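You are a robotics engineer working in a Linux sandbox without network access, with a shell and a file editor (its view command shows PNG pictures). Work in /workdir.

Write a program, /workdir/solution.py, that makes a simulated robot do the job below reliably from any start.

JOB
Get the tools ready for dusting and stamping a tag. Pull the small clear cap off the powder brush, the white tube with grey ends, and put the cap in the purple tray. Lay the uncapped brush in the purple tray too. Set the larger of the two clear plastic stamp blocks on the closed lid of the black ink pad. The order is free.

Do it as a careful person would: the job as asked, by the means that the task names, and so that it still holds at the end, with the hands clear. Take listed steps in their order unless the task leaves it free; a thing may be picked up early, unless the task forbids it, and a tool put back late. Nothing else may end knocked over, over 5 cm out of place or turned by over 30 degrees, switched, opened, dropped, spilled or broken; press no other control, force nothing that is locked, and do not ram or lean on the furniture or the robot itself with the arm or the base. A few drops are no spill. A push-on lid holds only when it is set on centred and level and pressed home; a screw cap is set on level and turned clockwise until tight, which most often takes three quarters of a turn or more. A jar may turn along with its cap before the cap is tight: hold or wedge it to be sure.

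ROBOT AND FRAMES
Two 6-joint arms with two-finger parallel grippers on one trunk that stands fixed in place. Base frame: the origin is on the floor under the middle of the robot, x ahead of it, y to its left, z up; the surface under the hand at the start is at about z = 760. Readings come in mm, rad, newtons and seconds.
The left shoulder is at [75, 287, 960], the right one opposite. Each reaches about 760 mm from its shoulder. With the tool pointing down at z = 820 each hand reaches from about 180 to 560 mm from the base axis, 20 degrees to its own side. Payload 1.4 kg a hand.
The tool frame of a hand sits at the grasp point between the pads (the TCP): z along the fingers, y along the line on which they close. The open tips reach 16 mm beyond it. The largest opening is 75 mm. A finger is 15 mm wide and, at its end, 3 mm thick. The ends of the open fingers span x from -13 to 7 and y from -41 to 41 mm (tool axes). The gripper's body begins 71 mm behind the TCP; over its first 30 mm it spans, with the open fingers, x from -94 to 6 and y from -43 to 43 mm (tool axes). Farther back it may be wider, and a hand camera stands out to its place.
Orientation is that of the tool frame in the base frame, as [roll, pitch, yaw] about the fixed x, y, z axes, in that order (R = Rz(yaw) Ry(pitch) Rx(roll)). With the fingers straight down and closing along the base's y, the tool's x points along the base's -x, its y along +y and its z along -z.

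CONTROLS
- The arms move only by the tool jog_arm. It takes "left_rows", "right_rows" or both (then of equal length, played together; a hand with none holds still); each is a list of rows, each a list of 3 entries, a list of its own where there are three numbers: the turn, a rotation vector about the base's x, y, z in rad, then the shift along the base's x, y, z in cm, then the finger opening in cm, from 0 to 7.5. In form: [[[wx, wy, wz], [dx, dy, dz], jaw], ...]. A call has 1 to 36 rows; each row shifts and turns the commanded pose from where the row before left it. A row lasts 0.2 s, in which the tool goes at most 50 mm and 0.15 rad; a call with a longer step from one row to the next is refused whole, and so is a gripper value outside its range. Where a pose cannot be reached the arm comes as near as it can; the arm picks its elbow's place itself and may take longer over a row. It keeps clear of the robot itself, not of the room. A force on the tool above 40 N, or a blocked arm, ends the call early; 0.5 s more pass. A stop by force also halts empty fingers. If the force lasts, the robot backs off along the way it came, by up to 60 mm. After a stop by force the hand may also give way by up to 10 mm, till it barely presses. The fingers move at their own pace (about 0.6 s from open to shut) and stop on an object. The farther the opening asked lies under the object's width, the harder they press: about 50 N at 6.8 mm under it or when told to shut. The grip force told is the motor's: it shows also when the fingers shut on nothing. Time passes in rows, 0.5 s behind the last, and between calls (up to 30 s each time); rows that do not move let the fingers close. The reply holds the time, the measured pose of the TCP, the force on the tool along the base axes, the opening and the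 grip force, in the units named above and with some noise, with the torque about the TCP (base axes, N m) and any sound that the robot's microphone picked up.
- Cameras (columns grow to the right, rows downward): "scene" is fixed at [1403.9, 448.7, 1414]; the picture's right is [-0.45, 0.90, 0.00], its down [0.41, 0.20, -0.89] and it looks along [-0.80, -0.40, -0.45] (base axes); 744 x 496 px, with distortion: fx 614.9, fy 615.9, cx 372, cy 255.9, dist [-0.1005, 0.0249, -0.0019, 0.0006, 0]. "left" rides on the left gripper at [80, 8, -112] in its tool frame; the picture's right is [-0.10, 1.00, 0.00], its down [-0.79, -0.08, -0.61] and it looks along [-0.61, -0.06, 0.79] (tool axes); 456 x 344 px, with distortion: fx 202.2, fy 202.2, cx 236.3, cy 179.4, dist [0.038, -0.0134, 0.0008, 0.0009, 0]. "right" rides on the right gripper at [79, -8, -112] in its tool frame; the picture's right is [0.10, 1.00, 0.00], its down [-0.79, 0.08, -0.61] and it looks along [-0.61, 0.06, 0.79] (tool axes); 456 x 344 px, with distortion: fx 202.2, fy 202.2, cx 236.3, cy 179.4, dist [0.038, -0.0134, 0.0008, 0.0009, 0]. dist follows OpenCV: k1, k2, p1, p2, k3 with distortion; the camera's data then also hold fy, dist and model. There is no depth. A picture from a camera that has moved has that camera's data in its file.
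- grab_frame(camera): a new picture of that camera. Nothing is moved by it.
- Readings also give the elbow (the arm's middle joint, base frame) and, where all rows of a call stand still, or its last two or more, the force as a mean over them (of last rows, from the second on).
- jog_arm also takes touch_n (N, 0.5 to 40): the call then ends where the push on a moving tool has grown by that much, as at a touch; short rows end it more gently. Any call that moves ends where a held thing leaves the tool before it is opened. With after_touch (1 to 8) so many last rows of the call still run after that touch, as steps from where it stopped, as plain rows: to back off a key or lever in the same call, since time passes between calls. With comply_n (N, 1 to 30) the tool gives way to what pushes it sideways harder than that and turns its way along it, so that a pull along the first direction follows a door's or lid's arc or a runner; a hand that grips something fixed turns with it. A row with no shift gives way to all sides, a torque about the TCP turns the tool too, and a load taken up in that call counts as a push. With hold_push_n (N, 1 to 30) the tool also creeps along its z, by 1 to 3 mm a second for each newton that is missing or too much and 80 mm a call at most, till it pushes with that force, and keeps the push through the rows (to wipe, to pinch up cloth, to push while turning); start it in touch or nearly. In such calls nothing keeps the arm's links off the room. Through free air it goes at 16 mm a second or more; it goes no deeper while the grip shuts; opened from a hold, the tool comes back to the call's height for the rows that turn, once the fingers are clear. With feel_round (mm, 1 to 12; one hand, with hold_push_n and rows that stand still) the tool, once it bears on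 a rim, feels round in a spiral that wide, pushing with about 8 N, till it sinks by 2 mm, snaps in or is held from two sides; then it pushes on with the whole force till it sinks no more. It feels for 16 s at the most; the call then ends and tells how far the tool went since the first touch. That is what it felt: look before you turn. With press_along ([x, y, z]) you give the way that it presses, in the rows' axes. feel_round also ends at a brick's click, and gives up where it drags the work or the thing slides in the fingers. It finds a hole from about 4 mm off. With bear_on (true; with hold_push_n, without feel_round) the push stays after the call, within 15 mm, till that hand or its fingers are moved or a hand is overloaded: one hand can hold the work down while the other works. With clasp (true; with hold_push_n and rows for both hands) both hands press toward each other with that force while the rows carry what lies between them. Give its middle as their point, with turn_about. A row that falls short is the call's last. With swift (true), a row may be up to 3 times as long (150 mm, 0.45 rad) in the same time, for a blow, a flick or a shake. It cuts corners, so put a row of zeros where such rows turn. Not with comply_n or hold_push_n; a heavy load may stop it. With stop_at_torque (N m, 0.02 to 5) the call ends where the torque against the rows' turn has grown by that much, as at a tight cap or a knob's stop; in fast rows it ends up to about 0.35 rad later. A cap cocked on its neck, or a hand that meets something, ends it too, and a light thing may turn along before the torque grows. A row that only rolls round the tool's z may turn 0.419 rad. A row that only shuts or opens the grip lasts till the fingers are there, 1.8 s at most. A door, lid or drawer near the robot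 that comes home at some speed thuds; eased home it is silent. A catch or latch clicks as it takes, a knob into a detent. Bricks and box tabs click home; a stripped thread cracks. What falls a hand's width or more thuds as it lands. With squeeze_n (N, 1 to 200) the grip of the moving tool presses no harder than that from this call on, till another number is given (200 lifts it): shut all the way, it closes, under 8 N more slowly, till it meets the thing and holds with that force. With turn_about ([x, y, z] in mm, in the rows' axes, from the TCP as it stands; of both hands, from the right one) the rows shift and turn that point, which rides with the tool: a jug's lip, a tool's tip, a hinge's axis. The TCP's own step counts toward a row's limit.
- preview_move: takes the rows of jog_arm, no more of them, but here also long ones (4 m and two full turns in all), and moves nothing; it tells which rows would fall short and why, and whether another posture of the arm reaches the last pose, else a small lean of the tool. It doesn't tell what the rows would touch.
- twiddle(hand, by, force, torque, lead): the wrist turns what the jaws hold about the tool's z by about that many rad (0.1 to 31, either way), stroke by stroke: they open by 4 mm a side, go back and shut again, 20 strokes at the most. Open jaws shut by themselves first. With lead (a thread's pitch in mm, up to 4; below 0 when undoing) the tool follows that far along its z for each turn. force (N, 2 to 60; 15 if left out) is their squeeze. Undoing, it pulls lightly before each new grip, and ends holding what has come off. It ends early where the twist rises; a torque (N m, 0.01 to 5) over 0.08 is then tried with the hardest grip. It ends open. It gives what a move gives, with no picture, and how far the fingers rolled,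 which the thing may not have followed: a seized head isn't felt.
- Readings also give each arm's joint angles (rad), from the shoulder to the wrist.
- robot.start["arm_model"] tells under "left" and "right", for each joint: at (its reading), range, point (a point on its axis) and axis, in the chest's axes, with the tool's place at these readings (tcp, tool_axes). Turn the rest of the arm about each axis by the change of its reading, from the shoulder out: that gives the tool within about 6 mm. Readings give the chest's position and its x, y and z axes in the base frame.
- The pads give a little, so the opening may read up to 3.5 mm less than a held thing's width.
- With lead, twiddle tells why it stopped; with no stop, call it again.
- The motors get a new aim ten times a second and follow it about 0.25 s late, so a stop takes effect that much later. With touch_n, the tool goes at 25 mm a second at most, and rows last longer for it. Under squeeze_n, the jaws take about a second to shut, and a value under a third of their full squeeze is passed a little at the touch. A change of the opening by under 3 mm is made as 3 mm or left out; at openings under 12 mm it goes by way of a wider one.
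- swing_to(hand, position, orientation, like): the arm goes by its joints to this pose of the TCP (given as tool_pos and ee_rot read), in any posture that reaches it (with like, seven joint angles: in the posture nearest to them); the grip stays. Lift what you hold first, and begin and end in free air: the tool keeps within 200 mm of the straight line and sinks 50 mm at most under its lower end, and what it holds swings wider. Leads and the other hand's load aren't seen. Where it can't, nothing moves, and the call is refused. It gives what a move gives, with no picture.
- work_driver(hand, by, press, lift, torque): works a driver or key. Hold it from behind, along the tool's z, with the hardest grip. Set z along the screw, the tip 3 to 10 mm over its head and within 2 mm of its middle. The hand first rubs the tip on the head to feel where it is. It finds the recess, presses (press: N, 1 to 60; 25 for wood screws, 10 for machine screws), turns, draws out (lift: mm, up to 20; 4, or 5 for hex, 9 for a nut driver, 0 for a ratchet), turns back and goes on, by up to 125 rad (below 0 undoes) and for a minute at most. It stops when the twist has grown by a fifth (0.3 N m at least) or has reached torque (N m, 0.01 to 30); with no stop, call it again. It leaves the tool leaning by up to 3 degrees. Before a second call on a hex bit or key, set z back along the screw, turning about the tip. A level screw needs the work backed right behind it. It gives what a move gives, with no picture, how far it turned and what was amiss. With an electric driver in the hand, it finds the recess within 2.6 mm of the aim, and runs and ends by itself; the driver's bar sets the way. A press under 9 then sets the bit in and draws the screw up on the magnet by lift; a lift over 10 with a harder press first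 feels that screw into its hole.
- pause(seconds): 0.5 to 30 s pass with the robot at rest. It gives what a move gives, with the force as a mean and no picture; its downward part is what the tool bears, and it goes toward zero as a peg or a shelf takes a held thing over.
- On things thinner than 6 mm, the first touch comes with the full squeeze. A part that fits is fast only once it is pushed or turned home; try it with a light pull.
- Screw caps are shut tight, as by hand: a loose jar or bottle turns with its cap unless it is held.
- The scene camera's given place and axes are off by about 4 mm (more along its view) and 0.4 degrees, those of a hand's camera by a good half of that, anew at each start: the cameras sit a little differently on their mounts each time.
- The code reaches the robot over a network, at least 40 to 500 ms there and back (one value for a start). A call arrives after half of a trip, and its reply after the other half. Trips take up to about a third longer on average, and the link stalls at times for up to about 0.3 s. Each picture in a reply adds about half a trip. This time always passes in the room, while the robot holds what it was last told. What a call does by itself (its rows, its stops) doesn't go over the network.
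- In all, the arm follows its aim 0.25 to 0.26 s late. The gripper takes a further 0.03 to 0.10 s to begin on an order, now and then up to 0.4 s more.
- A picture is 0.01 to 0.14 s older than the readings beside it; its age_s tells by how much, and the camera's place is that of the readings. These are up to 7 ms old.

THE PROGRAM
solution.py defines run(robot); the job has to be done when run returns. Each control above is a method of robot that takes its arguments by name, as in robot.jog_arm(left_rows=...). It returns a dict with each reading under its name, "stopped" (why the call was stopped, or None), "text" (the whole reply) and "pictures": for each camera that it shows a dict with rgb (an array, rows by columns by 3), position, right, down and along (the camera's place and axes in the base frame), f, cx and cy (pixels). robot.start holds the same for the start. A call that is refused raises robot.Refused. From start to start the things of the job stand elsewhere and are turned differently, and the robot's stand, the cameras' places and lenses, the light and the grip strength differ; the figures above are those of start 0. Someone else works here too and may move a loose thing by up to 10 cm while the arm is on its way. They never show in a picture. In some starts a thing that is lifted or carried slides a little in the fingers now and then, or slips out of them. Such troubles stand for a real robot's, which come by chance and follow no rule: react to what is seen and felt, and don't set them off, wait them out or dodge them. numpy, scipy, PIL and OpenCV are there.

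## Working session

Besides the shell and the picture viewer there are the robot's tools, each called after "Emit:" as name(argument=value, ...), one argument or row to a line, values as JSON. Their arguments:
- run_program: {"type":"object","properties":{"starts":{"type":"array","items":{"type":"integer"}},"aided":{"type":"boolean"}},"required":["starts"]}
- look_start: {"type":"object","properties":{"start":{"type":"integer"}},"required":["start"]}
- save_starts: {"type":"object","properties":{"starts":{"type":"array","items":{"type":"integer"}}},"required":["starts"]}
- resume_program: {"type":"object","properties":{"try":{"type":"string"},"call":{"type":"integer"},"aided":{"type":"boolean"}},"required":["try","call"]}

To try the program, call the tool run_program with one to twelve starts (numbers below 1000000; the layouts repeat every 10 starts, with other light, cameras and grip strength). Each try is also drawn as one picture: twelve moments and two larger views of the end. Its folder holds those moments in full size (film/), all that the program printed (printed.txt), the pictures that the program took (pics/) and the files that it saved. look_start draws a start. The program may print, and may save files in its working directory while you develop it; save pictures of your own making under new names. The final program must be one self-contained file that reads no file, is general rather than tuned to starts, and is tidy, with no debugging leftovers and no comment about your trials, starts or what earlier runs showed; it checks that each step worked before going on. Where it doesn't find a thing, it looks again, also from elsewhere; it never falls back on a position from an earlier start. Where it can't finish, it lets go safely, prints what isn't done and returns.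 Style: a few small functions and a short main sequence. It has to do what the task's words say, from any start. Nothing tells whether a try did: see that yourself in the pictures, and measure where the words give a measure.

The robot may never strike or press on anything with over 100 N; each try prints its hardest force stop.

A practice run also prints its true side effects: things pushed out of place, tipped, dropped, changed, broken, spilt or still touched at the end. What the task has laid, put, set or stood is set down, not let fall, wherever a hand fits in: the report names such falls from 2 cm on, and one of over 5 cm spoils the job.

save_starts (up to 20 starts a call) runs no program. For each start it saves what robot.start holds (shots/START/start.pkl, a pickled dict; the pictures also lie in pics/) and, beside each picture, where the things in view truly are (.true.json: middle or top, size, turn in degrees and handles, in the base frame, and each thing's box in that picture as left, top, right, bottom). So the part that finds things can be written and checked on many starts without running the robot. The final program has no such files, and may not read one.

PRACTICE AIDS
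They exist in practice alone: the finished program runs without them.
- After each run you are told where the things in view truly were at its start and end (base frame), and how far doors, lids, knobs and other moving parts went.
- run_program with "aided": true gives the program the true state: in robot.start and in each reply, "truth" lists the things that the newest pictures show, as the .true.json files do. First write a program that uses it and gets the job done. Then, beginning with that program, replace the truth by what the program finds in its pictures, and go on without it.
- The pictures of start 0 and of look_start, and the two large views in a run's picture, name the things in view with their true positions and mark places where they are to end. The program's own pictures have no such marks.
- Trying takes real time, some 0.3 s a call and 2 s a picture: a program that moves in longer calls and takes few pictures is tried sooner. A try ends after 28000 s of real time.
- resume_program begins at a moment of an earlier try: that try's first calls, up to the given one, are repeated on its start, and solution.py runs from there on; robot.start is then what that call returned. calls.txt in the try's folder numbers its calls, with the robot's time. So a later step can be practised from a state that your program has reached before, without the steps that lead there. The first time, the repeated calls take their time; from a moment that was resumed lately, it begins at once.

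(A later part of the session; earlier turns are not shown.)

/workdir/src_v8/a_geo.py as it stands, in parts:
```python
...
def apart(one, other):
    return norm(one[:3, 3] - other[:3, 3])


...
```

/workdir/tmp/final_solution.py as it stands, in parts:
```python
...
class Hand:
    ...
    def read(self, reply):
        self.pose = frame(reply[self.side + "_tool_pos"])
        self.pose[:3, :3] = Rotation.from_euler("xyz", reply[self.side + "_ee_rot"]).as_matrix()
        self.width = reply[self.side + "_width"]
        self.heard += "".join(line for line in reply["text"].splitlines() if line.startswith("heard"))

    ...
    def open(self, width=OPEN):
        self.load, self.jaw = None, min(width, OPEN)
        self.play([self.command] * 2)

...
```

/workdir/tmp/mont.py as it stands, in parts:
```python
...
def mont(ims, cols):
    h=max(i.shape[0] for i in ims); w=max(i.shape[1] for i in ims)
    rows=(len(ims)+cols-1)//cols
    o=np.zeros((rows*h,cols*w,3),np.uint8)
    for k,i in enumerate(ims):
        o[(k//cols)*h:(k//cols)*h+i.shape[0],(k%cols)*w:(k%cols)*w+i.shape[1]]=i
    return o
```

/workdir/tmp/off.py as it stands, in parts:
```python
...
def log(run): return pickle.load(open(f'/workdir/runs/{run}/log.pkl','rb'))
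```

```bash
cd /workdir && cat > tmp/capreg.py <<'EOF'
exec(open('/workdir/tmp/off.py').read())
import glob
from multiprocessing import Pool
OLD={'__name__':'old'}; exec(open('/workdir/src/a_geo.py').read()+open('/workdir/src_v7/b_vis.py').read(),OLD)
D=[]
for d in sorted(glob.glob('/workdir/runs/0*_start*')):
    r=d.split('/')[-1]
    if r<'026' or not os.path.exists(d+'/log.pkl'): continue
    for i,e in enumerate(log(r)):
        for n,exp,res,s in e['result']:
            if n=='Cap' and 'lies' in e['tag']: D.append((f'{r}.{i}',e['data'],exp))
def one(d):
    out=[]
    for M in OLD,globals():
        p=M['Picture'](d[1],420,M['FROM_HAND']); r=M['search'](p,M['CAP'],d[2])
        out.append((r,0 if r is None else M['fit'](p,M['CAP'],r,(1,1,1,.3,.3,.3)).support))
    return out
with Pool(2) as P: R_=P.map(one,D)
print(len(D),'support',np.percentile([[a[1],b[1]] for a,b in R_],[0,10,50],axis=0).T)
for d,((a,sa),(b,sb)) in zip(D,R_):
    if a is None or b is None or apart(a,b)>6: print(d[0],None if a is None else a[:3,3].round(),'%.2f'%sa,None if b is None else b[:3,3].round(),'%.2f'%sb)
EOF
OMP_NUM_THREADS=1 python tmp/capreg.py; ./build.sh final; awk 'length>120{print FILENAME": "FNR": "length}' solution.py; wc -l solution.py; md5sum solution.py; python -m pyflakes solution.py 2>&1 | head; diff tmp/final_solution.py solution.py | grep '^>' | cut -c1-135
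```

```text
53 support [[0.   0.61 0.83]
 [0.   0.6  0.83]]
026_start48.30 [535.  51. 757.] 0.67 [545.  51. 752.] 0.59
029_start116.19 [554. 208. 778.] 0.92 [555. 202. 772.] 0.86
029_start118.19 [582. 126. 767.] 0.53 [580. 132. 771.] 0.56
032_start78.27 [576. 143. 779.] 0.90 [572. 148. 785.] 0.83
034_start75.92 [608. 115. 798.] 0.37 [622. 108. 781.] 0.42
034_start80.24 None 0.00 None 0.00
1069 solution.py
70368559c47b869c8f96a7eceddfa204  solution.py
python3.13: No module named pyflakes
> CELL, CLIPPED = 2.5, 250
>         pale = top.min(axis=1) * (top.max(axis=1) < CLIPPED)
>         balanced = rgb / np.median(top[pale >= np.percentile(pale[pale > 0], 85)], axis=0)
>         self.rgb = np.where(rgb < CLIPPED, balanced, balanced.max(axis=2, keepdims=True))
>         washed = ramp(around - self.blue, 0.06, 0.16) * (1 - cv2.dilate(self.dark, np.ones((3, 3))))
>         self.film = np.where(around > 0.25, washed, streaks)
>     ways: the ways round that its likeness does not tell apart; spare: how far the open fingers may stand aside.
>     period, rolls, proof, give, tilt, ends, ways = 180, [0], 0.5, 1, 0, [0], [frame()]
>     opening, spare, squeeze, widths = 75, 0, 25, (54, 68)
>     rolls, opening, spare, squeeze, widths = range(-36, 37, 6), 58, 14, 40, (23, 33)
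>     cloud, ways = np.concatenate(list(map(ring, along, radius))), [frame(), frame(-15 * X, np.pi * Z)]
>     rolls, opening, spare, squeeze, widths = range(-30, 31, 15), 50, 10, 30, (16, 29)
>         for far, way in product((0, -10, 10), thing.ways):
>             seen = fit(picture, thing, nudged(guess @ way, far * away), picture.slack)
>         """Shut on a thing that lies at this pose, and check by the opening that it is held, and nothing with it."""
>         if self.width > thing.widths[1]:
>             self.open(self.width + 14)
>             raise Setback(f"the {self.side} hand has gripped more than the {thing.name}")
>         """Whether the load still keeps the fingers apart."""
>         return self.width > self.load.widths[0]
> CAP_ON_BRUSH, CAP_PULL, CAP_WIDTH = frame(51.6 * X, 90 * DEG * Y), pinch((0, 0, 4), 30), 23
>     def sidestep(self, thing, tool):
>         """The tool pose with one finger close by the thing, where that finger would straddle another thing's edge."""
>         points = apply(tool, np.outer([-1, 0, 1], Y * (thing.opening / 2 + 8)) + 16 * Z)
>         inside = np.array([box(0, 0, *np.subtract(other.room, 30))(*apply(inv(pose), points).T[:2])
>                            for other, pose in self.places.items() if other is not thing], int).reshape(-1, 3)
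>         before, after = abs(np.diff(inside)).sum(axis=0)
>         return tool @ frame(np.sign(before - after) * thing.spare * Y)
> 
>     """Make sure that the load is still held; measure how the brush lies now, asking more proof of a larger slide."""
>         expected = hand.pose @ hand.held
>         seen = refit(hand.picture(), BRUSH, expected, IN_HAND, 16)
>         if seen.support > 0.45 + 0.17 * ramp(apart(expected, seen.pose), 0, 10):
>     hand.jaw, tool = thing.opening, bench.sidestep(thing, tool)
>     for each in bench.hands:
>         each.park()
>     if hand.width > CAP_WIDTH:
>         raise Setback(f"the {hand.side} hand has gripped the brush below its cap")
> def attempt(step, bench, aim, tries=8):
```

```bash
cd /workdir && cp tmp/final_solution.py tmp/final_v7.py && cp solution.py tmp/final_v9.py && rm -rf src_v9 && cp -r src src_v9 && md5sum solution.py
```

```text
70368559c47b869c8f96a7eceddfa204  solution.py
```

Emit:
run_program(
  starts=[130,131,132,133,134,135,136,137,138,139],
)

```text
start 130: the program ran to its end; ended at 333 s after 173 calls; force stops 0; side effects: none; picture: runs/035_start130/film.png
truly, at the start (base frame, mm): anti-static powder brush middle [472.0, -137.0, 776.0], turned -143.0 degrees; powder tray top [607.0, 162.0, 763.0], turned 84.0 degrees; large clear stamp middle [394.0, -18.0, 766.0], turned 178.0 degrees; ink pad lid middle [290.0, -191.0, 772.0], turned -135.0 degrees; gel pen middle [162.0, -621.0, 764.0], turned -137.0 degrees; heat tool cord middle [399.0, -616.0, 768.0]; tweezer arm middle [489.0, -485.0, 768.0], turned to -0.0 degrees (shut 0.0, open 4.0); cross-lock tweezers middle [507.0, -493.0, 770.0], turned -51.0 degrees; gel pen middle [226.0, -704.0, 764.0], turned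 -128.0 degrees; heat tool middle [539.0, -397.0, 792.0], turned -35.0 degrees; watermark ink pad middle [290.0, -191.0, 767.0], turned -135.0 degrees; powder tray middle [607.0, 162.0, 770.0], turned 84.0 degrees; heat tool switch middle [531.0, -357.0, 792.0], turned to -0.0 degrees (shut 0.0, open -22.0); brush cap middle [494.0, -187.0, 774.0], turned -143.0 degrees; card strip middle [35.0, -672.0, 760.0], turned -132.0 degrees; card strip middle [81.0, -718.0, 760.0], turned -137.0 degrees
truly, at the end (base frame, mm): anti-static powder brush middle [618.0, 167.0, 779.0], turned 153.0 degrees; powder tray top [609.0, 161.0, 763.0], turned 84.0 degrees; large clear stamp middle [286.0, -192.0, 784.0], turned 175.0 degrees; ink pad lid middle [290.0, -191.0, 772.0], turned -135.0 degrees; watermark ink pad middle [290.0, -191.0, 767.0], turned -135.0 degrees; heat tool switch middle [531.0, -357.0, 792.0], turned to -0.0 degrees (shut 0.0, open -22.0); heat tool middle [539.0, -397.0, 792.0], turned -35.0 degrees; tweezer arm middle [489.0, -485.0, 768.0], turned to -0.0 degrees (shut 0.0, open 4.0); cross-lock tweezers middle [507.0, -493.0, 770.0], turned -51.0 degrees; gel pen middle [162.0, -621.0, 764.0], turned -137.0 degrees; heat tool cord middle [399.0, -616.0, 768.0]; wire stand middle [593.0, -435.0, 773.0], turned to -0.0 degrees (shut 0.0, open 62.0); gel pen middle [226.0, -704.0, 764.0], turned -128.0 degrees; card strip middle [35.0, -672.0, 760.0], turned -132.0 degrees; card strip middle [81.0, -718.0, 760.0], turned -137.0 degrees; brush cap middle [579.0, 112.0, 778.0], turned -25.0 degrees
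truly, parts that move: tweezer arm turns from 0 (shut) to 4 (open) degrees: -0 at the start, -0 to -0 on the way, -0 at the end; heat tool switch turns from 0 (shut) to -22 (open) degrees: -0 at the start, -0 to -0 on the way, -0 at the end; wire stand turns from 0 (shut) to 62 (open) degrees: -0 at the start, -0 to -0 on the way, -0 at the end; left powder box latch turns from 0 (shut) to 100 (open) degrees: -0 at the start, -0 to -0 on the way, -0 at the end; right powder box latch turns from 0 (shut) to 100 (open) degrees: -0 at the start, -0 to -0 on the way, -0 at the end
Setback while trying to set the large stamp on the ink pad: the right hand stopped in row 5 (right hand): the held thing left the tool; the commanded pose is now the measured one

start 131: the program ran to its end; ended at 461 s after 218 calls; force stops 0; side effects: none; picture: runs/035_start131/film.png
truly, at the start (base frame, mm): anti-static powder brush middle [542.0, -137.0, 776.0], turned -143.0 degrees; powder tray top [682.0, 103.0, 763.0], turned 21.0 degrees; large clear stamp middle [257.0, -128.0, 766.0], turned -96.0 degrees; ink pad lid middle [361.0, -191.0, 772.0], turned -135.0 degrees; watermark ink pad middle [361.0, -191.0, 767.0], turned -135.0 degrees; brush cap middle [565.0, -187.0, 774.0], turned -143.0 degrees; heat tool switch middle [602.0, -357.0, 792.0], turned to -0.0 degrees (shut 0.0, open -22.0); heat tool middle [610.0, -397.0, 792.0], turned -35.0 degrees; cross-lock tweezers middle [577.0, -493.0, 770.0], turned -51.0 degrees; tweezer arm middle [560.0, -485.0, 768.0], turned to -0.0 degrees (shut 0.0, open 4.0); wire stand middle [663.0, -435.0, 773.0], turned to -0.0 degrees (shut 0.0, open 62.0)
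truly, at the end (base frame, mm): anti-static powder brush middle [692.0, 115.0, 799.0], turned 59.0 degrees; powder tray top [689.0, 101.0, 763.0], turned 21.0 degrees; large clear stamp middle [357.0, -193.0, 784.0], turned -97.0 degrees; ink pad lid middle [361.0, -191.0, 772.0], turned -135.0 degrees; watermark ink pad middle [361.0, -191.0, 767.0], turned -135.0 degrees; gel pen middle [233.0, -621.0, 764.0], turned -137.0 degrees; heat tool cord middle [470.0, -616.0, 768.0]; tweezer arm middle [560.0, -485.0, 768.0], turned to -0.0 degrees (shut 0.0, open 4.0); cross-lock tweezers middle [577.0, -493.0, 770.0], turned -51.0 degrees; heat tool middle [610.0, -397.0, 792.0], turned -35.0 degrees; heat tool switch middle [602.0, -357.0, 792.0], turned to -0.0 degrees (shut 0.0, open -22.0); gel pen middle [296.0, -705.0, 764.0], turned -128.0 degrees; card strip middle [106.0, -672.0, 760.0], turned -132.0 degrees; card strip middle [152.0, -718.0, 760.0], turned -137.0 degrees; wire stand middle [663.0, -435.0, 773.0], turned to -0.0 degrees (shut 0.0, open 62.0)
truly, parts that move: heat tool switch turns from 0 (shut) to -22 (open) degrees: -0 at the start, -0 to -0 on the way, -0 at the end; tweezer arm turns from 0 (shut) to 4 (open) degrees: -0 at the start, -0 to -0 on the way, -0 at the end; wire stand turns from 0 (shut) to 62 (open) degrees: -0 at the start, -0 to -0 on the way, -0 at the end; right powder box latch turns from 0 (shut) to 100 (open) degrees: -0 at the start, -0 to -0 on the way, -0 at the end; left powder box latch turns from 0 (shut) to 100 (open) degrees: -0 at the start, -0 to -0 on the way, -0 at the end
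Setback while trying to lay the brush in the tray: the brush is not well placed on the tray
Setback while trying to lay the brush in the tray: the brush is nowhere to be seen
Setback while trying to lay the brush in the tray: the brush is nowhere to be seen
Setback while trying to lay the brush in the tray: the left hand cannot reach there
Setback while trying to lay the brush in the tray: the right hand cannot reach there
Setback while trying to lay the brush in the tray: the right hand cannot reach there
Setback while trying to lay the brush in the tray: the right hand cannot reach there
Setback while trying to lay the brush in the tray: the right hand cannot reach there
NOT DONE: lay the brush in the tray

start 132: the program ran to its end; ended at 227 s after 147 calls; force stops 0; side effects: none; picture: runs/035_start132/film.png
truly, at the start (base frame, mm): anti-static powder brush middle [542.0, -137.0, 776.0], turned -143.0 degrees; powder tray top [636.0, 232.0, 763.0], turned 42.0 degrees; large clear stamp middle [397.0, -76.0, 766.0], turned 100.0 degrees; ink pad lid middle [361.0, -191.0, 772.0], turned -135.0 degrees; watermark ink pad middle [361.0, -191.0, 767.0], turned -135.0 degrees; brush cap middle [565.0, -187.0, 774.0], turned -143.0 degrees; heat tool switch middle [602.0, -357.0, 792.0], turned to -0.0 degrees (shut 0.0, open -22.0); heat tool middle [610.0, -397.0, 792.0], turned -35.0 degrees; powder tray middle [636.0, 232.0, 770.0], turned 42.0 degrees; cross-lock tweezers middle [577.0, -493.0, 770.0], turned -51.0 degrees; tweezer arm middle [560.0, -485.0, 768.0], turned to -0.0 degrees (shut 0.0, open 4.0); wire stand middle [663.0, -435.0, 773.0], turned to -0.0 degrees (shut 0.0, open 62.0)
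truly, at the end (base frame, mm): anti-static powder brush middle [649.0, 224.0, 779.0], turned -74.0 degrees; powder tray top [635.0, 234.0, 763.0], turned 42.0 degrees; large clear stamp middle [360.0, -195.0, 784.0], turned 97.0 degrees; ink pad lid middle [363.0, -194.0, 772.0], turned -136.0 degrees; watermark ink pad middle [363.0, -194.0, 767.0], turned -136.0 degrees; gel pen middle [233.0, -621.0, 764.0], turned -137.0 degrees; tweezer arm middle [560.0, -485.0, 768.0], turned to -0.0 degrees (shut 0.0, open 4.0); heat tool cord middle [470.0, -616.0, 768.0]; cross-lock tweezers middle [577.0, -493.0, 770.0], turned -51.0 degrees; heat tool middle [610.0, -397.0, 792.0], turned -35.0 degrees; heat tool switch middle [602.0, -357.0, 792.0], turned to -0.0 degrees (shut 0.0, open -22.0); gel pen middle [296.0, -705.0, 764.0], turned -128.0 degrees; card strip middle [106.0, -672.0, 760.0], turned -132.0 degrees; brush cap middle [580.0, 220.0, 778.0], turned -40.0 degrees; card strip middle [152.0, -718.0, 760.0], turned -137.0 degrees; wire stand middle [663.0, -435.0, 773.0], turned to -0.0 degrees (shut 0.0, open 62.0)
truly, parts that move: heat tool switch turns from 0 (shut) to -22 (open) degrees: -0 at the start, -0 to -0 on the way, -0 at the end; tweezer arm turns from 0 (shut) to 4 (open) degrees: -0 at the start, -0 to -0 on the way, -0 at the end; wire stand turns from 0 (shut) to 62 (open) degrees: -0 at the start, -0 to -0 on the way, -0 at the end; right powder box latch turns from 0 (shut) to 100 (open) degrees: -0 at the start, -0 to -0 on the way, -0 at the end; left powder box latch turns from 0 (shut) to 100 (open) degrees: -0 at the start, -0 to -0 on the way, -0 at the end

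start 133: the program ran to its end; ended at 224 s after 152 calls; force stops 0; side effects: none; picture: runs/035_start133/film.png
truly, at the start (base frame, mm): anti-static powder brush middle [472.0, -137.0, 776.0], turned -143.0 degrees; powder tray top [532.0, 168.0, 763.0], turned -21.0 degrees; large clear stamp middle [369.0, 47.0, 766.0], turned -142.0 degrees; ink pad lid middle [290.0, -191.0, 772.0], turned -135.0 degrees; gel pen middle [162.0, -621.0, 764.0], turned -137.0 degrees; heat tool cord middle [399.0, -616.0, 768.0]; powder tray middle [532.0, 168.0, 770.0], turned -21.0 degrees; tweezer arm middle [489.0, -485.0, 768.0], turned to -0.0 degrees (shut 0.0, open 4.0); cross-lock tweezers middle [507.0, -493.0, 770.0], turned -51.0 degrees; gel pen middle [226.0, -704.0, 764.0], turned -128.0 degrees; heat tool middle [539.0, -397.0, 792.0], turned -35.0 degrees; heat tool switch middle [531.0, -357.0, 792.0], turned to -0.0 degrees (shut 0.0, open -22.0); watermark ink pad middle [290.0, -191.0, 767.0], turned -135.0 degrees; card strip middle [35.0, -672.0, 760.0], turned -132.0 degrees; card strip middle [81.0, -718.0, 760.0], turned -137.0 degrees; wire stand middle [593.0, -435.0, 773.0], turned to -0.0 degrees (shut 0.0, open 62.0)
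truly, at the end (base frame, mm): anti-static powder brush middle [532.0, 176.0, 779.0], turned -120.0 degrees; powder tray top [532.0, 168.0, 763.0], turned -21.0 degrees; large clear stamp middle [285.0, -190.0, 784.0], turned -139.0 degrees; ink pad lid middle [290.0, -191.0, 772.0], turned -135.0 degrees; watermark ink pad middle [290.0, -191.0, 767.0], turned -135.0 degrees; tweezer arm middle [489.0, -485.0, 768.0], turned to -0.0 degrees (shut 0.0, open 4.0); heat tool middle [539.0, -397.0, 792.0], turned -35.0 degrees; heat tool switch middle [531.0, -357.0, 792.0], turned to -0.0 degrees (shut 0.0, open -22.0); cross-lock tweezers middle [507.0, -493.0, 770.0], turned -51.0 degrees; heat tool cord middle [399.0, -616.0, 768.0]; gel pen middle [162.0, -621.0, 764.0], turned -137.0 degrees; brush cap middle [477.0, 167.0, 778.0], turned -95.0 degrees; wire stand middle [593.0, -435.0, 773.0], turned to -0.0 degrees (shut 0.0, open 62.0); gel pen middle [226.0, -704.0, 764.0], turned -128.0 degrees; powder tray middle [532.0, 168.0, 770.0], turned -21.0 degrees; card strip middle [35.0, -672.0, 760.0], turned -132.0 degrees
truly, parts that move: tweezer arm turns from 0 (shut) to 4 (open) degrees: -0 at the start, -0 to -0 on the way, -0 at the end; heat tool switch turns from 0 (shut) to -22 (open) degrees: -0 at the start, -0 to -0 on the way, -0 at the end; wire stand turns from 0 (shut) to 62 (open) degrees: -0 at the start, -0 to -0 on the way, -0 at the end; left powder box latch turns from 0 (shut) to 100 (open) degrees: -0 at the start, -0 to -0 on the way, -0 at the end; right powder box latch turns from 0 (shut) to 100 (open) degrees: -0 at the start, -0 to -0 on the way, -0 at the end

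start 134: the program ran to its end; ended at 246 s after 161 calls; force stops 0; side effects: none; picture: runs/035_start134/film.png
truly, at the start (base frame, mm): anti-static powder brush middle [542.0, -66.0, 776.0], turned -143.0 degrees; powder tray top [662.0, 228.0, 763.0], turned 59.0 degrees; large clear stamp middle [392.0, 82.0, 766.0], turned 131.0 degrees; ink pad lid middle [361.0, -120.0, 772.0], turned -135.0 degrees; gel pen middle [233.0, -550.0, 764.0], turned -137.0 degrees; gel pen middle [296.0, -634.0, 764.0], turned -128.0 degrees; heat tool cord middle [470.0, -545.0, 768.0]; card strip middle [106.0, -601.0, 760.0], turned -132.0 degrees; card strip middle [152.0, -647.0, 760.0], turned -137.0 degrees; tweezer arm middle [560.0, -414.0, 768.0], turned to -0.0 degrees (shut 0.0, open 4.0); cross-lock tweezers middle [577.0, -422.0, 770.0], turned -51.0 degrees; watermark ink pad middle [361.0, -120.0, 767.0], turned -135.0 degrees; punch lever middle [318.0, -785.0, 818.0], turned to -0.0 degrees (shut 0.0, open 18.0); heat tool middle [610.0, -326.0, 792.0], turned -35.0 degrees; circle punch middle [317.0, -784.0, 785.0], turned 135.0 degrees; heat tool switch middle [602.0, -286.0, 792.0], turned to -0.0 degrees (shut 0.0, open -22.0)
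truly, at the end (base frame, mm): anti-static powder brush middle [677.0, 222.0, 779.0], turned -53.0 degrees; powder tray top [661.0, 230.0, 763.0], turned 58.0 degrees; large clear stamp middle [359.0, -123.0, 784.0], turned 129.0 degrees; ink pad lid middle [363.0, -125.0, 772.0], turned -135.0 degrees; gel pen middle [233.0, -550.0, 764.0], turned -137.0 degrees; heat tool cord middle [470.0, -545.0, 768.0]; watermark ink pad middle [363.0, -125.0, 767.0], turned -135.0 degrees; gel pen middle [296.0, -634.0, 764.0], turned -128.0 degrees; card strip middle [106.0, -601.0, 760.0], turned -132.0 degrees; tweezer arm middle [560.0, -414.0, 768.0], turned to -0.0 degrees (shut 0.0, open 4.0); cross-lock tweezers middle [577.0, -422.0, 770.0], turned -51.0 degrees; card strip middle [152.0, -647.0, 760.0], turned -137.0 degrees; heat tool middle [610.0, -326.0, 792.0], turned -35.0 degrees; heat tool switch middle [602.0, -286.0, 792.0], turned to -0.0 degrees (shut 0.0, open -22.0); brush cap middle [613.0, 202.0, 778.0], turned -30.0 degrees; wire stand middle [663.0, -364.0, 773.0], turned to -0.0 degrees (shut 0.0, open 62.0)
truly, parts that move: tweezer arm turns from 0 (shut) to 4 (open) degrees: -0 at the start, -0 to -0 on the way, -0 at the end; punch lever turns from 0 (shut) to 18 (open) degrees: -0 at the start, -0 to -0 on the way, -0 at the end; heat tool switch turns from 0 (shut) to -22 (open) degrees: -0 at the start, -0 to -0 on the way, -0 at the end; wire stand turns from 0 (shut) to 62 (open) degrees: -0 at the start, -0 to -0 on the way, -0 at the end; right powder box latch turns from 0 (shut) to 100 (open) degrees: -0 at the start, -0 to -0 on the way, -0 at the end; left powder box latch turns from 0 (shut) to 100 (open) degrees: -0 at the start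, -0 to -0 on the way, -0 at the end

start 135: the program ran to its end; ended at 325 s after 201 calls; force stops 0; side effects: none; picture: runs/035_start135/film.png
truly, at the start (base frame, mm): anti-static powder brush middle [472.0, -66.0, 776.0], turned -143.0 degrees; powder tray top [540.0, 130.0, 763.0], turned 162.0 degrees; large clear stamp middle [267.0, 26.0, 766.0], turned -31.0 degrees; ink pad lid middle [290.0, -120.0, 772.0], turned -135.0 degrees; watermark ink pad middle [290.0, -120.0, 767.0], turned -135.0 degrees; brush cap middle [494.0, -116.0, 774.0], turned -143.0 degrees; powder tray middle [540.0, 130.0, 770.0], turned 162.0 degrees; heat tool switch middle [531.0, -286.0, 792.0], turned to -0.0 degrees (shut 0.0, open -22.0); heat tool middle [539.0, -326.0, 792.0], turned -35.0 degrees; cross-lock tweezers middle [507.0, -422.0, 770.0], turned -51.0 degrees; tweezer arm middle [489.0, -414.0, 768.0], turned to -0.0 degrees (shut 0.0, open 4.0); wire stand middle [593.0, -364.0, 773.0], turned to -0.0 degrees (shut 0.0, open 62.0); right powder box latch middle [712.0, -168.0, 811.0], turned to -0.0 degrees (shut 0.0, open 100.0); craft mat middle [672.0, -247.0, 761.0], turned -135.0 degrees
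truly, at the end (base frame, mm): anti-static powder brush middle [538.0, 147.0, 779.0], turned 94.0 degrees; powder tray top [540.0, 130.0, 763.0], turned 162.0 degrees; large clear stamp middle [286.0, -119.0, 784.0], turned -56.0 degrees; ink pad lid middle [290.0, -120.0, 772.0], turned -135.0 degrees; gel pen middle [162.0, -550.0, 764.0], turned -137.0 degrees; heat tool cord middle [399.0, -545.0, 768.0]; tweezer arm middle [489.0, -414.0, 768.0], turned to -0.0 degrees (shut 0.0, open 4.0); cross-lock tweezers middle [507.0, -422.0, 770.0], turned -51.0 degrees; heat tool middle [539.0, -326.0, 792.0], turned -35.0 degrees; watermark ink pad middle [290.0, -120.0, 767.0], turned -135.0 degrees; gel pen middle [226.0, -634.0, 764.0], turned -128.0 degrees; brush cap middle [482.0, 119.0, 778.0], turned -87.0 degrees; powder tray middle [540.0, 130.0, 770.0], turned 162.0 degrees; punch lever middle [247.0, -785.0, 818.0], turned to -0.0 degrees (shut 0.0, open 18.0); circle punch middle [246.0, -784.0, 785.0], turned 135.0 degrees
truly, parts that move: heat tool switch turns from 0 (shut) to -22 (open) degrees: -0 at the start, -0 to -0 on the way, -0 at the end; tweezer arm turns from 0 (shut) to 4 (open) degrees: -0 at the start, -0 to -0 on the way, -0 at the end; wire stand turns from 0 (shut) to 62 (open) degrees: -0 at the start, -0 to -0 on the way, -0 at the end; right powder box latch turns from 0 (shut) to 100 (open) degrees: -0 at the start, -0 to -0 on the way, -0 at the end; punch lever turns from 0 (shut) to 18 (open) degrees: -0 at the start, -0 to -0 on the way, -0 at the end; left powder box latch turns from 0 (shut) to 100 (open) degrees: -0 at the start, -0 to -0 on the way, -0 at the end
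Setback while trying to set the large stamp on the ink pad: the right hand stopped in row 1 (right hand): the held thing left the tool; the commanded pose is now the measured one
Setback while trying to set the large stamp on the ink pad: the large stamp is not where it was

start 136: the program ran to its end; ended at 257 s after 174 calls; force stops 0; side effects: none; picture: runs/035_start136/film.png
truly, at the start (base frame, mm): anti-static powder brush middle [507.0, -102.0, 776.0], turned -143.0 degrees; powder tray top [589.0, 244.0, 763.0], turned -159.0 degrees; large clear stamp middle [366.0, 47.0, 766.0], turned 91.0 degrees; ink pad lid middle [325.0, -155.0, 772.0], turned -135.0 degrees; gel pen middle [197.0, -585.0, 764.0], turned -137.0 degrees; heat tool cord middle [434.0, -581.0, 768.0]; gel pen middle [261.0, -669.0, 764.0], turned -128.0 degrees; tweezer arm middle [525.0, -450.0, 768.0], turned to -0.0 degrees (shut 0.0, open 4.0); cross-lock tweezers middle [542.0, -458.0, 770.0], turned -51.0 degrees; card strip middle [71.0, -636.0, 760.0], turned -132.0 degrees; card strip middle [117.0, -682.0, 760.0], turned -137.0 degrees; heat tool middle [575.0, -362.0, 792.0], turned -35.0 degrees; watermark ink pad middle [325.0, -155.0, 767.0], turned -135.0 degrees; heat tool switch middle [566.0, -321.0, 792.0], turned to -0.0 degrees (shut 0.0, open -22.0); powder tray middle [589.0, 244.0, 770.0], turned -159.0 degrees; punch lever middle [283.0, -820.0, 818.0], turned to -0.0 degrees (shut 0.0, open 18.0)
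truly, at the end (base frame, mm): anti-static powder brush middle [593.0, 229.0, 779.0], turned 143.0 degrees; powder tray top [591.0, 244.0, 763.0], turned -159.0 degrees; large clear stamp middle [320.0, -151.0, 784.0], turned 99.0 degrees; ink pad lid middle [325.0, -153.0, 772.0], turned -135.0 degrees; gel pen middle [197.0, -585.0, 764.0], turned -137.0 degrees; watermark ink pad middle [325.0, -153.0, 767.0], turned -135.0 degrees; heat tool cord middle [434.0, -581.0, 768.0]; tweezer arm middle [525.0, -450.0, 768.0], turned to -0.0 degrees (shut 0.0, open 4.0); cross-lock tweezers middle [542.0, -458.0, 770.0], turned -51.0 degrees; heat tool middle [575.0, -362.0, 792.0], turned -35.0 degrees; heat tool switch middle [566.0, -321.0, 792.0], turned to -0.0 degrees (shut 0.0, open -22.0); brush cap middle [538.0, 245.0, 778.0], turned -75.0 degrees; gel pen middle [261.0, -669.0, 764.0], turned -128.0 degrees; card strip middle [71.0, -636.0, 760.0], turned -132.0 degrees; card strip middle [117.0, -682.0, 760.0], turned -137.0 degrees; powder tray middle [591.0, 244.0, 770.0], turned -159.0 degrees
truly, parts that move: tweezer arm turns from 0 (shut) to 4 (open) degrees: -0 at the start, -0 to -0 on the way, -0 at the end; heat tool switch turns from 0 (shut) to -22 (open) degrees: -0 at the start, -0 to -0 on the way, -0 at the end; punch lever turns from 0 (shut) to 18 (open) degrees: -0 at the start, -0 to -0 on the way, -0 at the end; left powder box latch turns from 0 (shut) to 100 (open) degrees: -0 at the start, -0 to -0 on the way, -0 at the end; wire stand turns from 0 (shut) to 62 (open) degrees: -0 at the start, -0 to -0 on the way, -0 at the end; right powder box latch turns from 0 (shut) to 100 (open) degrees: -0 at the start, -0 to -0 on the way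, -0 at the end

start 137: the program ran to its end; ended at 303 s after 172 calls; force stops 0; side effects: none; picture: runs/035_start137/film.png
truly, at the start (base frame, mm): anti-static powder brush middle [507.0, -173.0, 776.0], turned -143.0 degrees; powder tray top [655.0, 92.0, 763.0], turned -116.0 degrees; large clear stamp middle [237.0, -139.0, 766.0], turned 121.0 degrees; ink pad lid middle [325.0, -226.0, 772.0], turned -135.0 degrees; watermark ink pad middle [325.0, -226.0, 767.0], turned -135.0 degrees; brush cap middle [529.0, -222.0, 774.0], turned -143.0 degrees; heat tool switch middle [566.0, -392.0, 792.0], turned to -0.0 degrees (shut 0.0, open -22.0); heat tool middle [575.0, -432.0, 792.0], turned -35.0 degrees; cross-lock tweezers middle [542.0, -528.0, 770.0], turned -51.0 degrees; tweezer arm middle [525.0, -520.0, 768.0], turned to -0.0 degrees (shut 0.0, open 4.0)
truly, at the end (base frame, mm): anti-static powder brush middle [674.0, 75.0, 779.0], turned -44.0 degrees; powder tray top [658.0, 92.0, 763.0], turned -116.0 degrees; large clear stamp middle [198.0, -211.0, 766.0], turned 122.0 degrees; ink pad lid middle [325.0, -226.0, 772.0], turned -135.0 degrees; watermark ink pad middle [325.0, -226.0, 767.0], turned -135.0 degrees; heat tool switch middle [566.0, -392.0, 792.0], turned to -0.0 degrees (shut 0.0, open -22.0); heat tool middle [575.0, -432.0, 792.0], turned -35.0 degrees; gel pen middle [197.0, -656.0, 764.0], turned -137.0 degrees; tweezer arm middle [525.0, -520.0, 768.0], turned to -0.0 degrees (shut 0.0, open 4.0); cross-lock tweezers middle [542.0, -528.0, 770.0], turned -51.0 degrees; heat tool cord middle [434.0, -651.0, 768.0]; gel pen middle [261.0, -740.0, 764.0], turned -128.0 degrees; wire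 stand middle [628.0, -470.0, 773.0], turned to -0.0 degrees (shut 0.0, open 62.0); card strip middle [71.0, -707.0, 760.0], turned -132.0 degrees; card strip middle [117.0, -753.0, 760.0], turned -137.0 degrees
truly, parts that move: heat tool switch turns from 0 (shut) to -22 (open) degrees: -0 at the start, -0 to -0 on the way, -0 at the end; tweezer arm turns from 0 (shut) to 4 (open) degrees: -0 at the start, -0 to -0 on the way, -0 at the end; wire stand turns from 0 (shut) to 62 (open) degrees: -0 at the start, -0 to -0 on the way, -0 at the end; right powder box latch turns from 0 (shut) to 100 (open) degrees: -0 at the start, -0 to -0 on the way, -0 at the end; left powder box latch turns from 0 (shut) to 100 (open) degrees: -0 at the start, -0 to -0 on the way, -0 at the end
Setback while trying to set the large stamp on the ink pad: the large stamp is not where it was
Setback while trying to set the large stamp on the ink pad: the right hand cannot reach there
Setback while trying to set the large stamp on the ink pad: the right hand cannot reach there
Setback while trying to set the large stamp on the ink pad: the right hand cannot reach there
Setback while trying to set the large stamp on the ink pad: the right hand cannot reach there
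Setback while trying to set the large stamp on the ink pad: the left hand cannot reach there
Setback while trying to set the large stamp on the ink pad: the left hand cannot reach there
Setback while trying to set the large stamp on the ink pad: the left hand cannot reach there
NOT DONE: set the large stamp on the ink pad

start 138: the program ran to its end; ended at 301 s after 177 calls; force stops 0; side effects: none; picture: runs/035_start138/film.png
truly, at the start (base frame, mm): anti-static powder brush middle [507.0, -102.0, 776.0], turned -143.0 degrees; powder tray top [517.0, 173.0, 763.0], turned 125.0 degrees; large clear stamp middle [254.0, -90.0, 766.0], turned -107.0 degrees; ink pad lid middle [325.0, -156.0, 772.0], turned -135.0 degrees; watermark ink pad middle [325.0, -156.0, 767.0], turned -135.0 degrees; powder tray middle [517.0, 173.0, 770.0], turned 125.0 degrees; brush cap middle [529.0, -152.0, 774.0], turned -143.0 degrees; heat tool switch middle [566.0, -322.0, 792.0], turned to -0.0 degrees (shut 0.0, open -22.0); heat tool middle [575.0, -362.0, 792.0], turned -35.0 degrees; cross-lock tweezers middle [542.0, -458.0, 770.0], turned -51.0 degrees; tweezer arm middle [525.0, -450.0, 768.0], turned to -0.0 degrees (shut 0.0, open 4.0)
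truly, at the end (base frame, mm): anti-static powder brush middle [531.0, 180.0, 779.0], turned -138.0 degrees; powder tray top [516.0, 173.0, 763.0], turned 125.0 degrees; large clear stamp middle [324.0, -158.0, 784.0], turned -108.0 degrees; ink pad lid middle [325.0, -155.0, 772.0], turned -135.0 degrees; gel pen middle [197.0, -585.0, 764.0], turned -137.0 degrees; watermark ink pad middle [325.0, -155.0, 767.0], turned -135.0 degrees; brush cap middle [467.0, 200.0, 778.0], turned -91.0 degrees; heat tool cord middle [434.0, -581.0, 768.0]; tweezer arm middle [525.0, -450.0, 768.0], turned to -0.0 degrees (shut 0.0, open 4.0); cross-lock tweezers middle [542.0, -458.0, 770.0], turned -51.0 degrees; heat tool middle [575.0, -362.0, 792.0], turned -35.0 degrees; gel pen middle [261.0, -669.0, 764.0], turned -128.0 degrees; powder tray middle [516.0, 173.0, 770.0], turned 125.0 degrees; card strip middle [117.0, -682.0, 760.0], turned -137.0 degrees
truly, parts that move: heat tool switch turns from 0 (shut) to -22 (open) degrees: -0 at the start, -0 to -0 on the way, -0 at the end; tweezer arm turns from 0 (shut) to 4 (open) degrees: -0 at the start, -0 to -0 on the way, -0 at the end; wire stand turns from 0 (shut) to 62 (open) degrees: -0 at the start, -0 to -0 on the way, -0 at the end; right powder box latch turns from 0 (shut) to 100 (open) degrees: -0 at the start, -0 to -0 on the way, -0 at the end; left powder box latch turns from 0 (shut) to 100 (open) degrees: -0 at the start, -0 to -0 on the way, -0 at the end
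Setback while trying to set the large stamp on the ink pad: the large stamp has moved

start 139: the program ran to its end; ended at 310 s after 194 calls; force stops 0; side effects: none; picture: runs/035_start139/film.png
truly, at the start (base frame, mm): anti-static powder brush middle [472.0, -137.0, 776.0], turned -143.0 degrees; powder tray top [626.0, 128.0, 763.0], turned -145.0 degrees; large clear stamp middle [386.0, 28.0, 766.0], turned 72.0 degrees; ink pad lid middle [290.0, -191.0, 772.0], turned -135.0 degrees; gel pen middle [162.0, -621.0, 764.0], turned -137.0 degrees; heat tool cord middle [399.0, -616.0, 768.0]; gel pen middle [226.0, -705.0, 764.0], turned -128.0 degrees; tweezer arm middle [489.0, -485.0, 768.0], turned to -0.0 degrees (shut 0.0, open 4.0); cross-lock tweezers middle [507.0, -493.0, 770.0], turned -51.0 degrees; heat tool middle [539.0, -397.0, 792.0], turned -35.0 degrees; heat tool switch middle [531.0, -357.0, 792.0], turned to -0.0 degrees (shut 0.0, open -22.0); card strip middle [35.0, -672.0, 760.0], turned -132.0 degrees; watermark ink pad middle [290.0, -191.0, 767.0], turned -135.0 degrees; card strip middle [81.0, -718.0, 760.0], turned -137.0 degrees; wire stand middle [593.0, -435.0, 773.0], turned to -0.0 degrees (shut 0.0, open 62.0); punch lever middle [247.0, -855.0, 818.0], turned to -0.0 degrees (shut 0.0, open 18.0)
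truly, at the end (base frame, mm): anti-static powder brush middle [632.0, 110.0, 779.0], turned 136.0 degrees; powder tray top [626.0, 129.0, 763.0], turned -145.0 degrees; large clear stamp middle [285.0, -193.0, 784.0], turned 111.0 degrees; ink pad lid middle [290.0, -191.0, 772.0], turned -135.0 degrees; watermark ink pad middle [290.0, -191.0, 767.0], turned -135.0 degrees; tweezer arm middle [489.0, -485.0, 768.0], turned to -0.0 degrees (shut 0.0, open 4.0); heat tool middle [539.0, -397.0, 792.0], turned -35.0 degrees; cross-lock tweezers middle [507.0, -493.0, 770.0], turned -51.0 degrees; heat tool switch middle [531.0, -357.0, 792.0], turned to -0.0 degrees (shut 0.0, open -22.0); gel pen middle [162.0, -621.0, 764.0], turned -137.0 degrees; heat tool cord middle [399.0, -616.0, 768.0]; wire stand middle [593.0, -435.0, 773.0], turned to -0.0 degrees (shut 0.0, open 62.0); gel pen middle [226.0, -705.0, 764.0], turned -128.0 degrees; card strip middle [35.0, -672.0, 760.0], turned -132.0 degrees; card strip middle [81.0, -718.0, 760.0], turned -137.0 degrees; brush cap middle [572.0, 117.0, 778.0], turned -16.0 degrees
truly, parts that move: tweezer arm turns from 0 (shut) to 4 (open) degrees: -0 at the start, -0 to -0 on the way, -0 at the end; heat tool switch turns from 0 (shut) to -22 (open) degrees: -0 at the start, -0 to -0 on the way, -0 at the end; wire stand turns from 0 (shut) to 62 (open) degrees: -0 at the start, -0 to -0 on the way, -0 at the end; punch lever turns from 0 (shut) to 18 (open) degrees: -0 at the start, -0 to -0 on the way, -0 at the end; left powder box latch turns from 0 (shut) to 100 (open) degrees: -0 at the start, -0 to -0 on the way, -0 at the end; right powder box latch turns from 0 (shut) to 100 (open) degrees: -0 at the start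, -0 to -0 on the way, -0 at the end
Setback while trying to set the large stamp on the ink pad: the large stamp has moved
Setback while trying to set the large stamp on the ink pad: the large stamp has slipped away
```

```bash
cd /workdir && ls runs/035_start131/pics | grep png | tr '\n' ' ' | cut -c1-900; echo; ls runs/035_start137/pics | grep png | head -14 | tr '\n' ' '; cat tmp/mont.py; python - <<'EOF'
import glob,sys,cv2; sys.path.insert(0,'tmp')
from mont import mont
F=sorted(glob.glob('runs/035_start131/pics/*.png')); S=[i for i,f in enumerate(F) if 'scene' in f]
k=[i for i in S if i>10][0]; ims=[]
for f in F[k-7:k+1]:
    im=cv2.resize(cv2.imread(f),(456,344)); cv2.putText(im,f.split('/')[-1],(3,14),0,.5,(0,0,255),1); ims.append(im)
cv2.imwrite('tmp/m0.png',mont(ims,4))
EOF
```

```text
000_left.png 000_right.png 000_scene.png 004_scene.png 009_right.png 012_right.png 014_right.png 017_right.png 030_right.png 032_right.png 048_right.png 050_scene.png 053_right.png 057_right.png 061_right.png 063_right.png 069_right.png 082_right.png 088_right.png 091_left.png 093_left.png 097_left.png 100_left.png 113_left.png 115_left.png 127_left.png 132_right.png 155_left.png 157_left.png 160_left.png 172_left.png 175_left.png 177_left.png 189_left.png 192_scene.png 194_left.png 196_left.png 199_left.png 201_left.png 204_left.png 206_left.png 208_left.png 211_left.png 213_left.png 215_left.png 218_scene.png 220_left.png 222_left.png 225_left.png 227_left.png 229_left.png 231_left.png 234_left.png 236_left.png 238_left.png 240_left.png 243_scene.png 245_left.png 247_left.png 249_left.png 

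000_left.png 000_right.png 000_scene.png 004_scene.png 009_right.png 012_right.png 014_right.png 019_scene.png 056_right.png 060_right.png 064_right.png 075_right.png 081_right.png 084_left.png import cv2, numpy as np, sys
def mont(ims, cols):
    h=max(i.shape[0] for i in ims); w=max(i.shape[1] for i in ims)
    rows=(len(ims)+cols-1)//cols
    o=np.zeros((rows*h,cols*w,3),np.uint8)
    for k,i in enumerate(ims):
        o[(k//cols)*h:(k//cols)*h+i.shape[0],(k%cols)*w:(k%cols)*w+i.shape[1]]=i
    return o
```

View /workdir/tmp/m0.png

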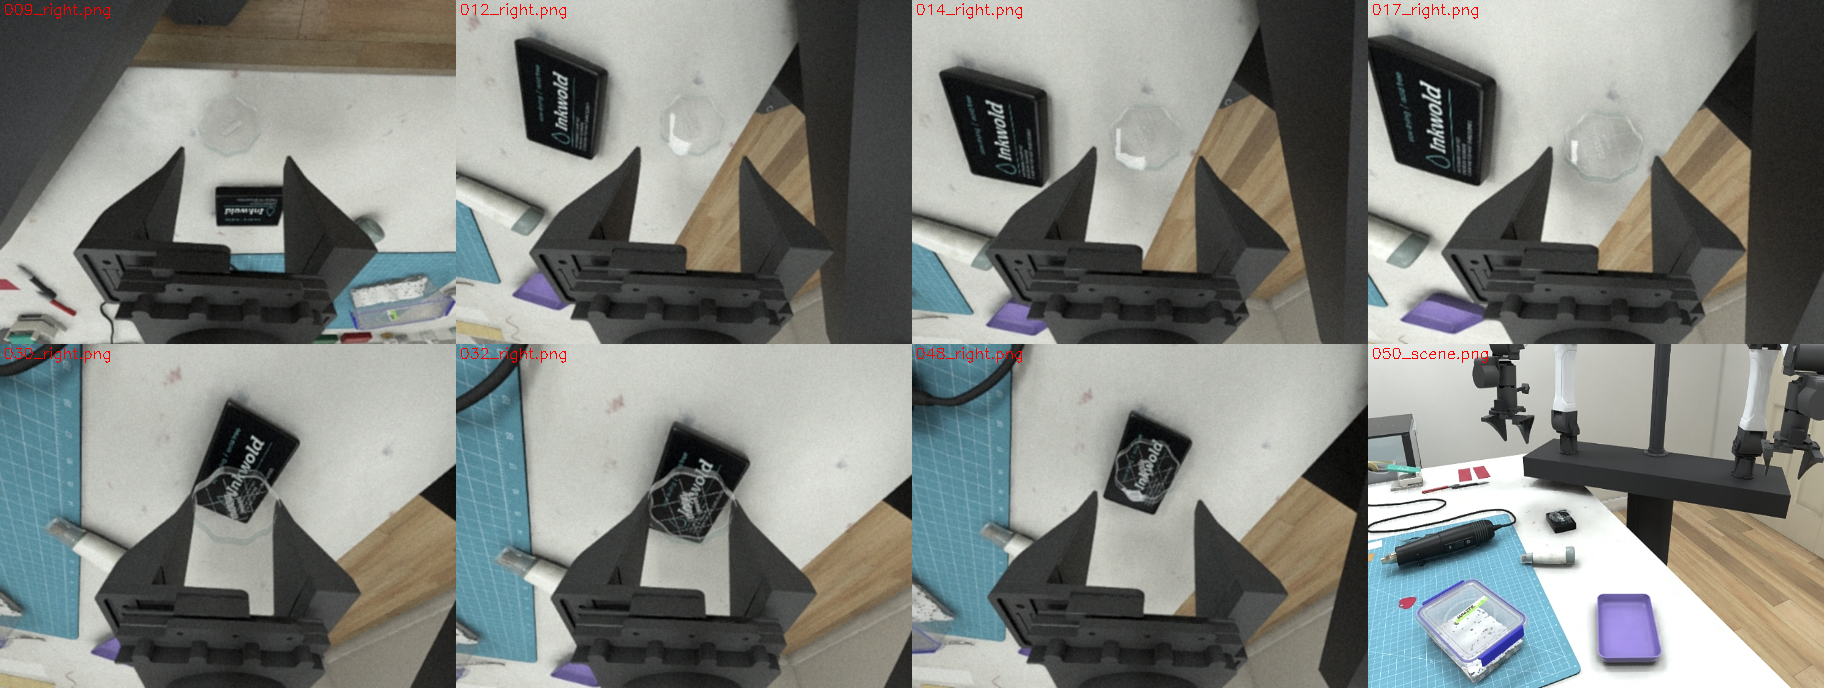

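```bash
cd /workdir && cat > tmp/pics.py <<'EOF'
"""python tmp/pics.py RUN cols n1 n2 ... : sheet of a run's own pictures"""
import glob,sys,cv2; sys.path.insert(0,'/workdir/tmp')
from mont import mont
ims=[]
for n in sys.argv[3:]:
    f=glob.glob(f'/workdir/runs/{sys.argv[1]}/pics/{int(n):03d}_*.png')[0]
    im=cv2.resize(cv2.imread(f),(456,344)); cv2.putText(im,f.split('/')[-1],(3,14),0,.5,(0,0,255),1); ims.append(im)
cv2.imwrite('/workdir/tmp/m0.png',mont(ims,int(sys.argv[2])))
EOF
python tmp/pics.py 035_start131 4 115 127 160 172 175 177 189 192; ls runs/035_start131/pics | grep -v png | head -3; sed -n '160,192p' runs/035_start131/calls.txt | awk '{printf "%s:%s:%s ", $1,$2,substr($4,1,4)}'
```

```text
000_left.json
000_right.json
000_scene.json
160:266.9:grab 161:278.5:jog_ 162:278.7:grab 163:287.0:jog_ 164:287.2:grab 165:293.2:jog_ 166:293.4:grab 167:299.8:jog_ 168:299.9:grab 169:307.6:jog_ 170:307.7:grab 171:314.9:jog_ 172:315.1:grab 173:322.3:jog_ 174:322.5:grab 175:327.7:jog_ 176:327.9:grab 177:334.5:jog_ 178:334.7:grab 179:341.4:jog_ 180:341.6:grab 181:347.6:jog_ 182:347.8:grab 183:355.2:jog_ 184:355.4:grab 185:363.2:jog_ 186:363.4:grab 187:369.0:jog_ 188:369.2:grab 189:374.9:jog_ 190:375.0:grab 191:382.0:jog_ 192:382.2:grab 
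```

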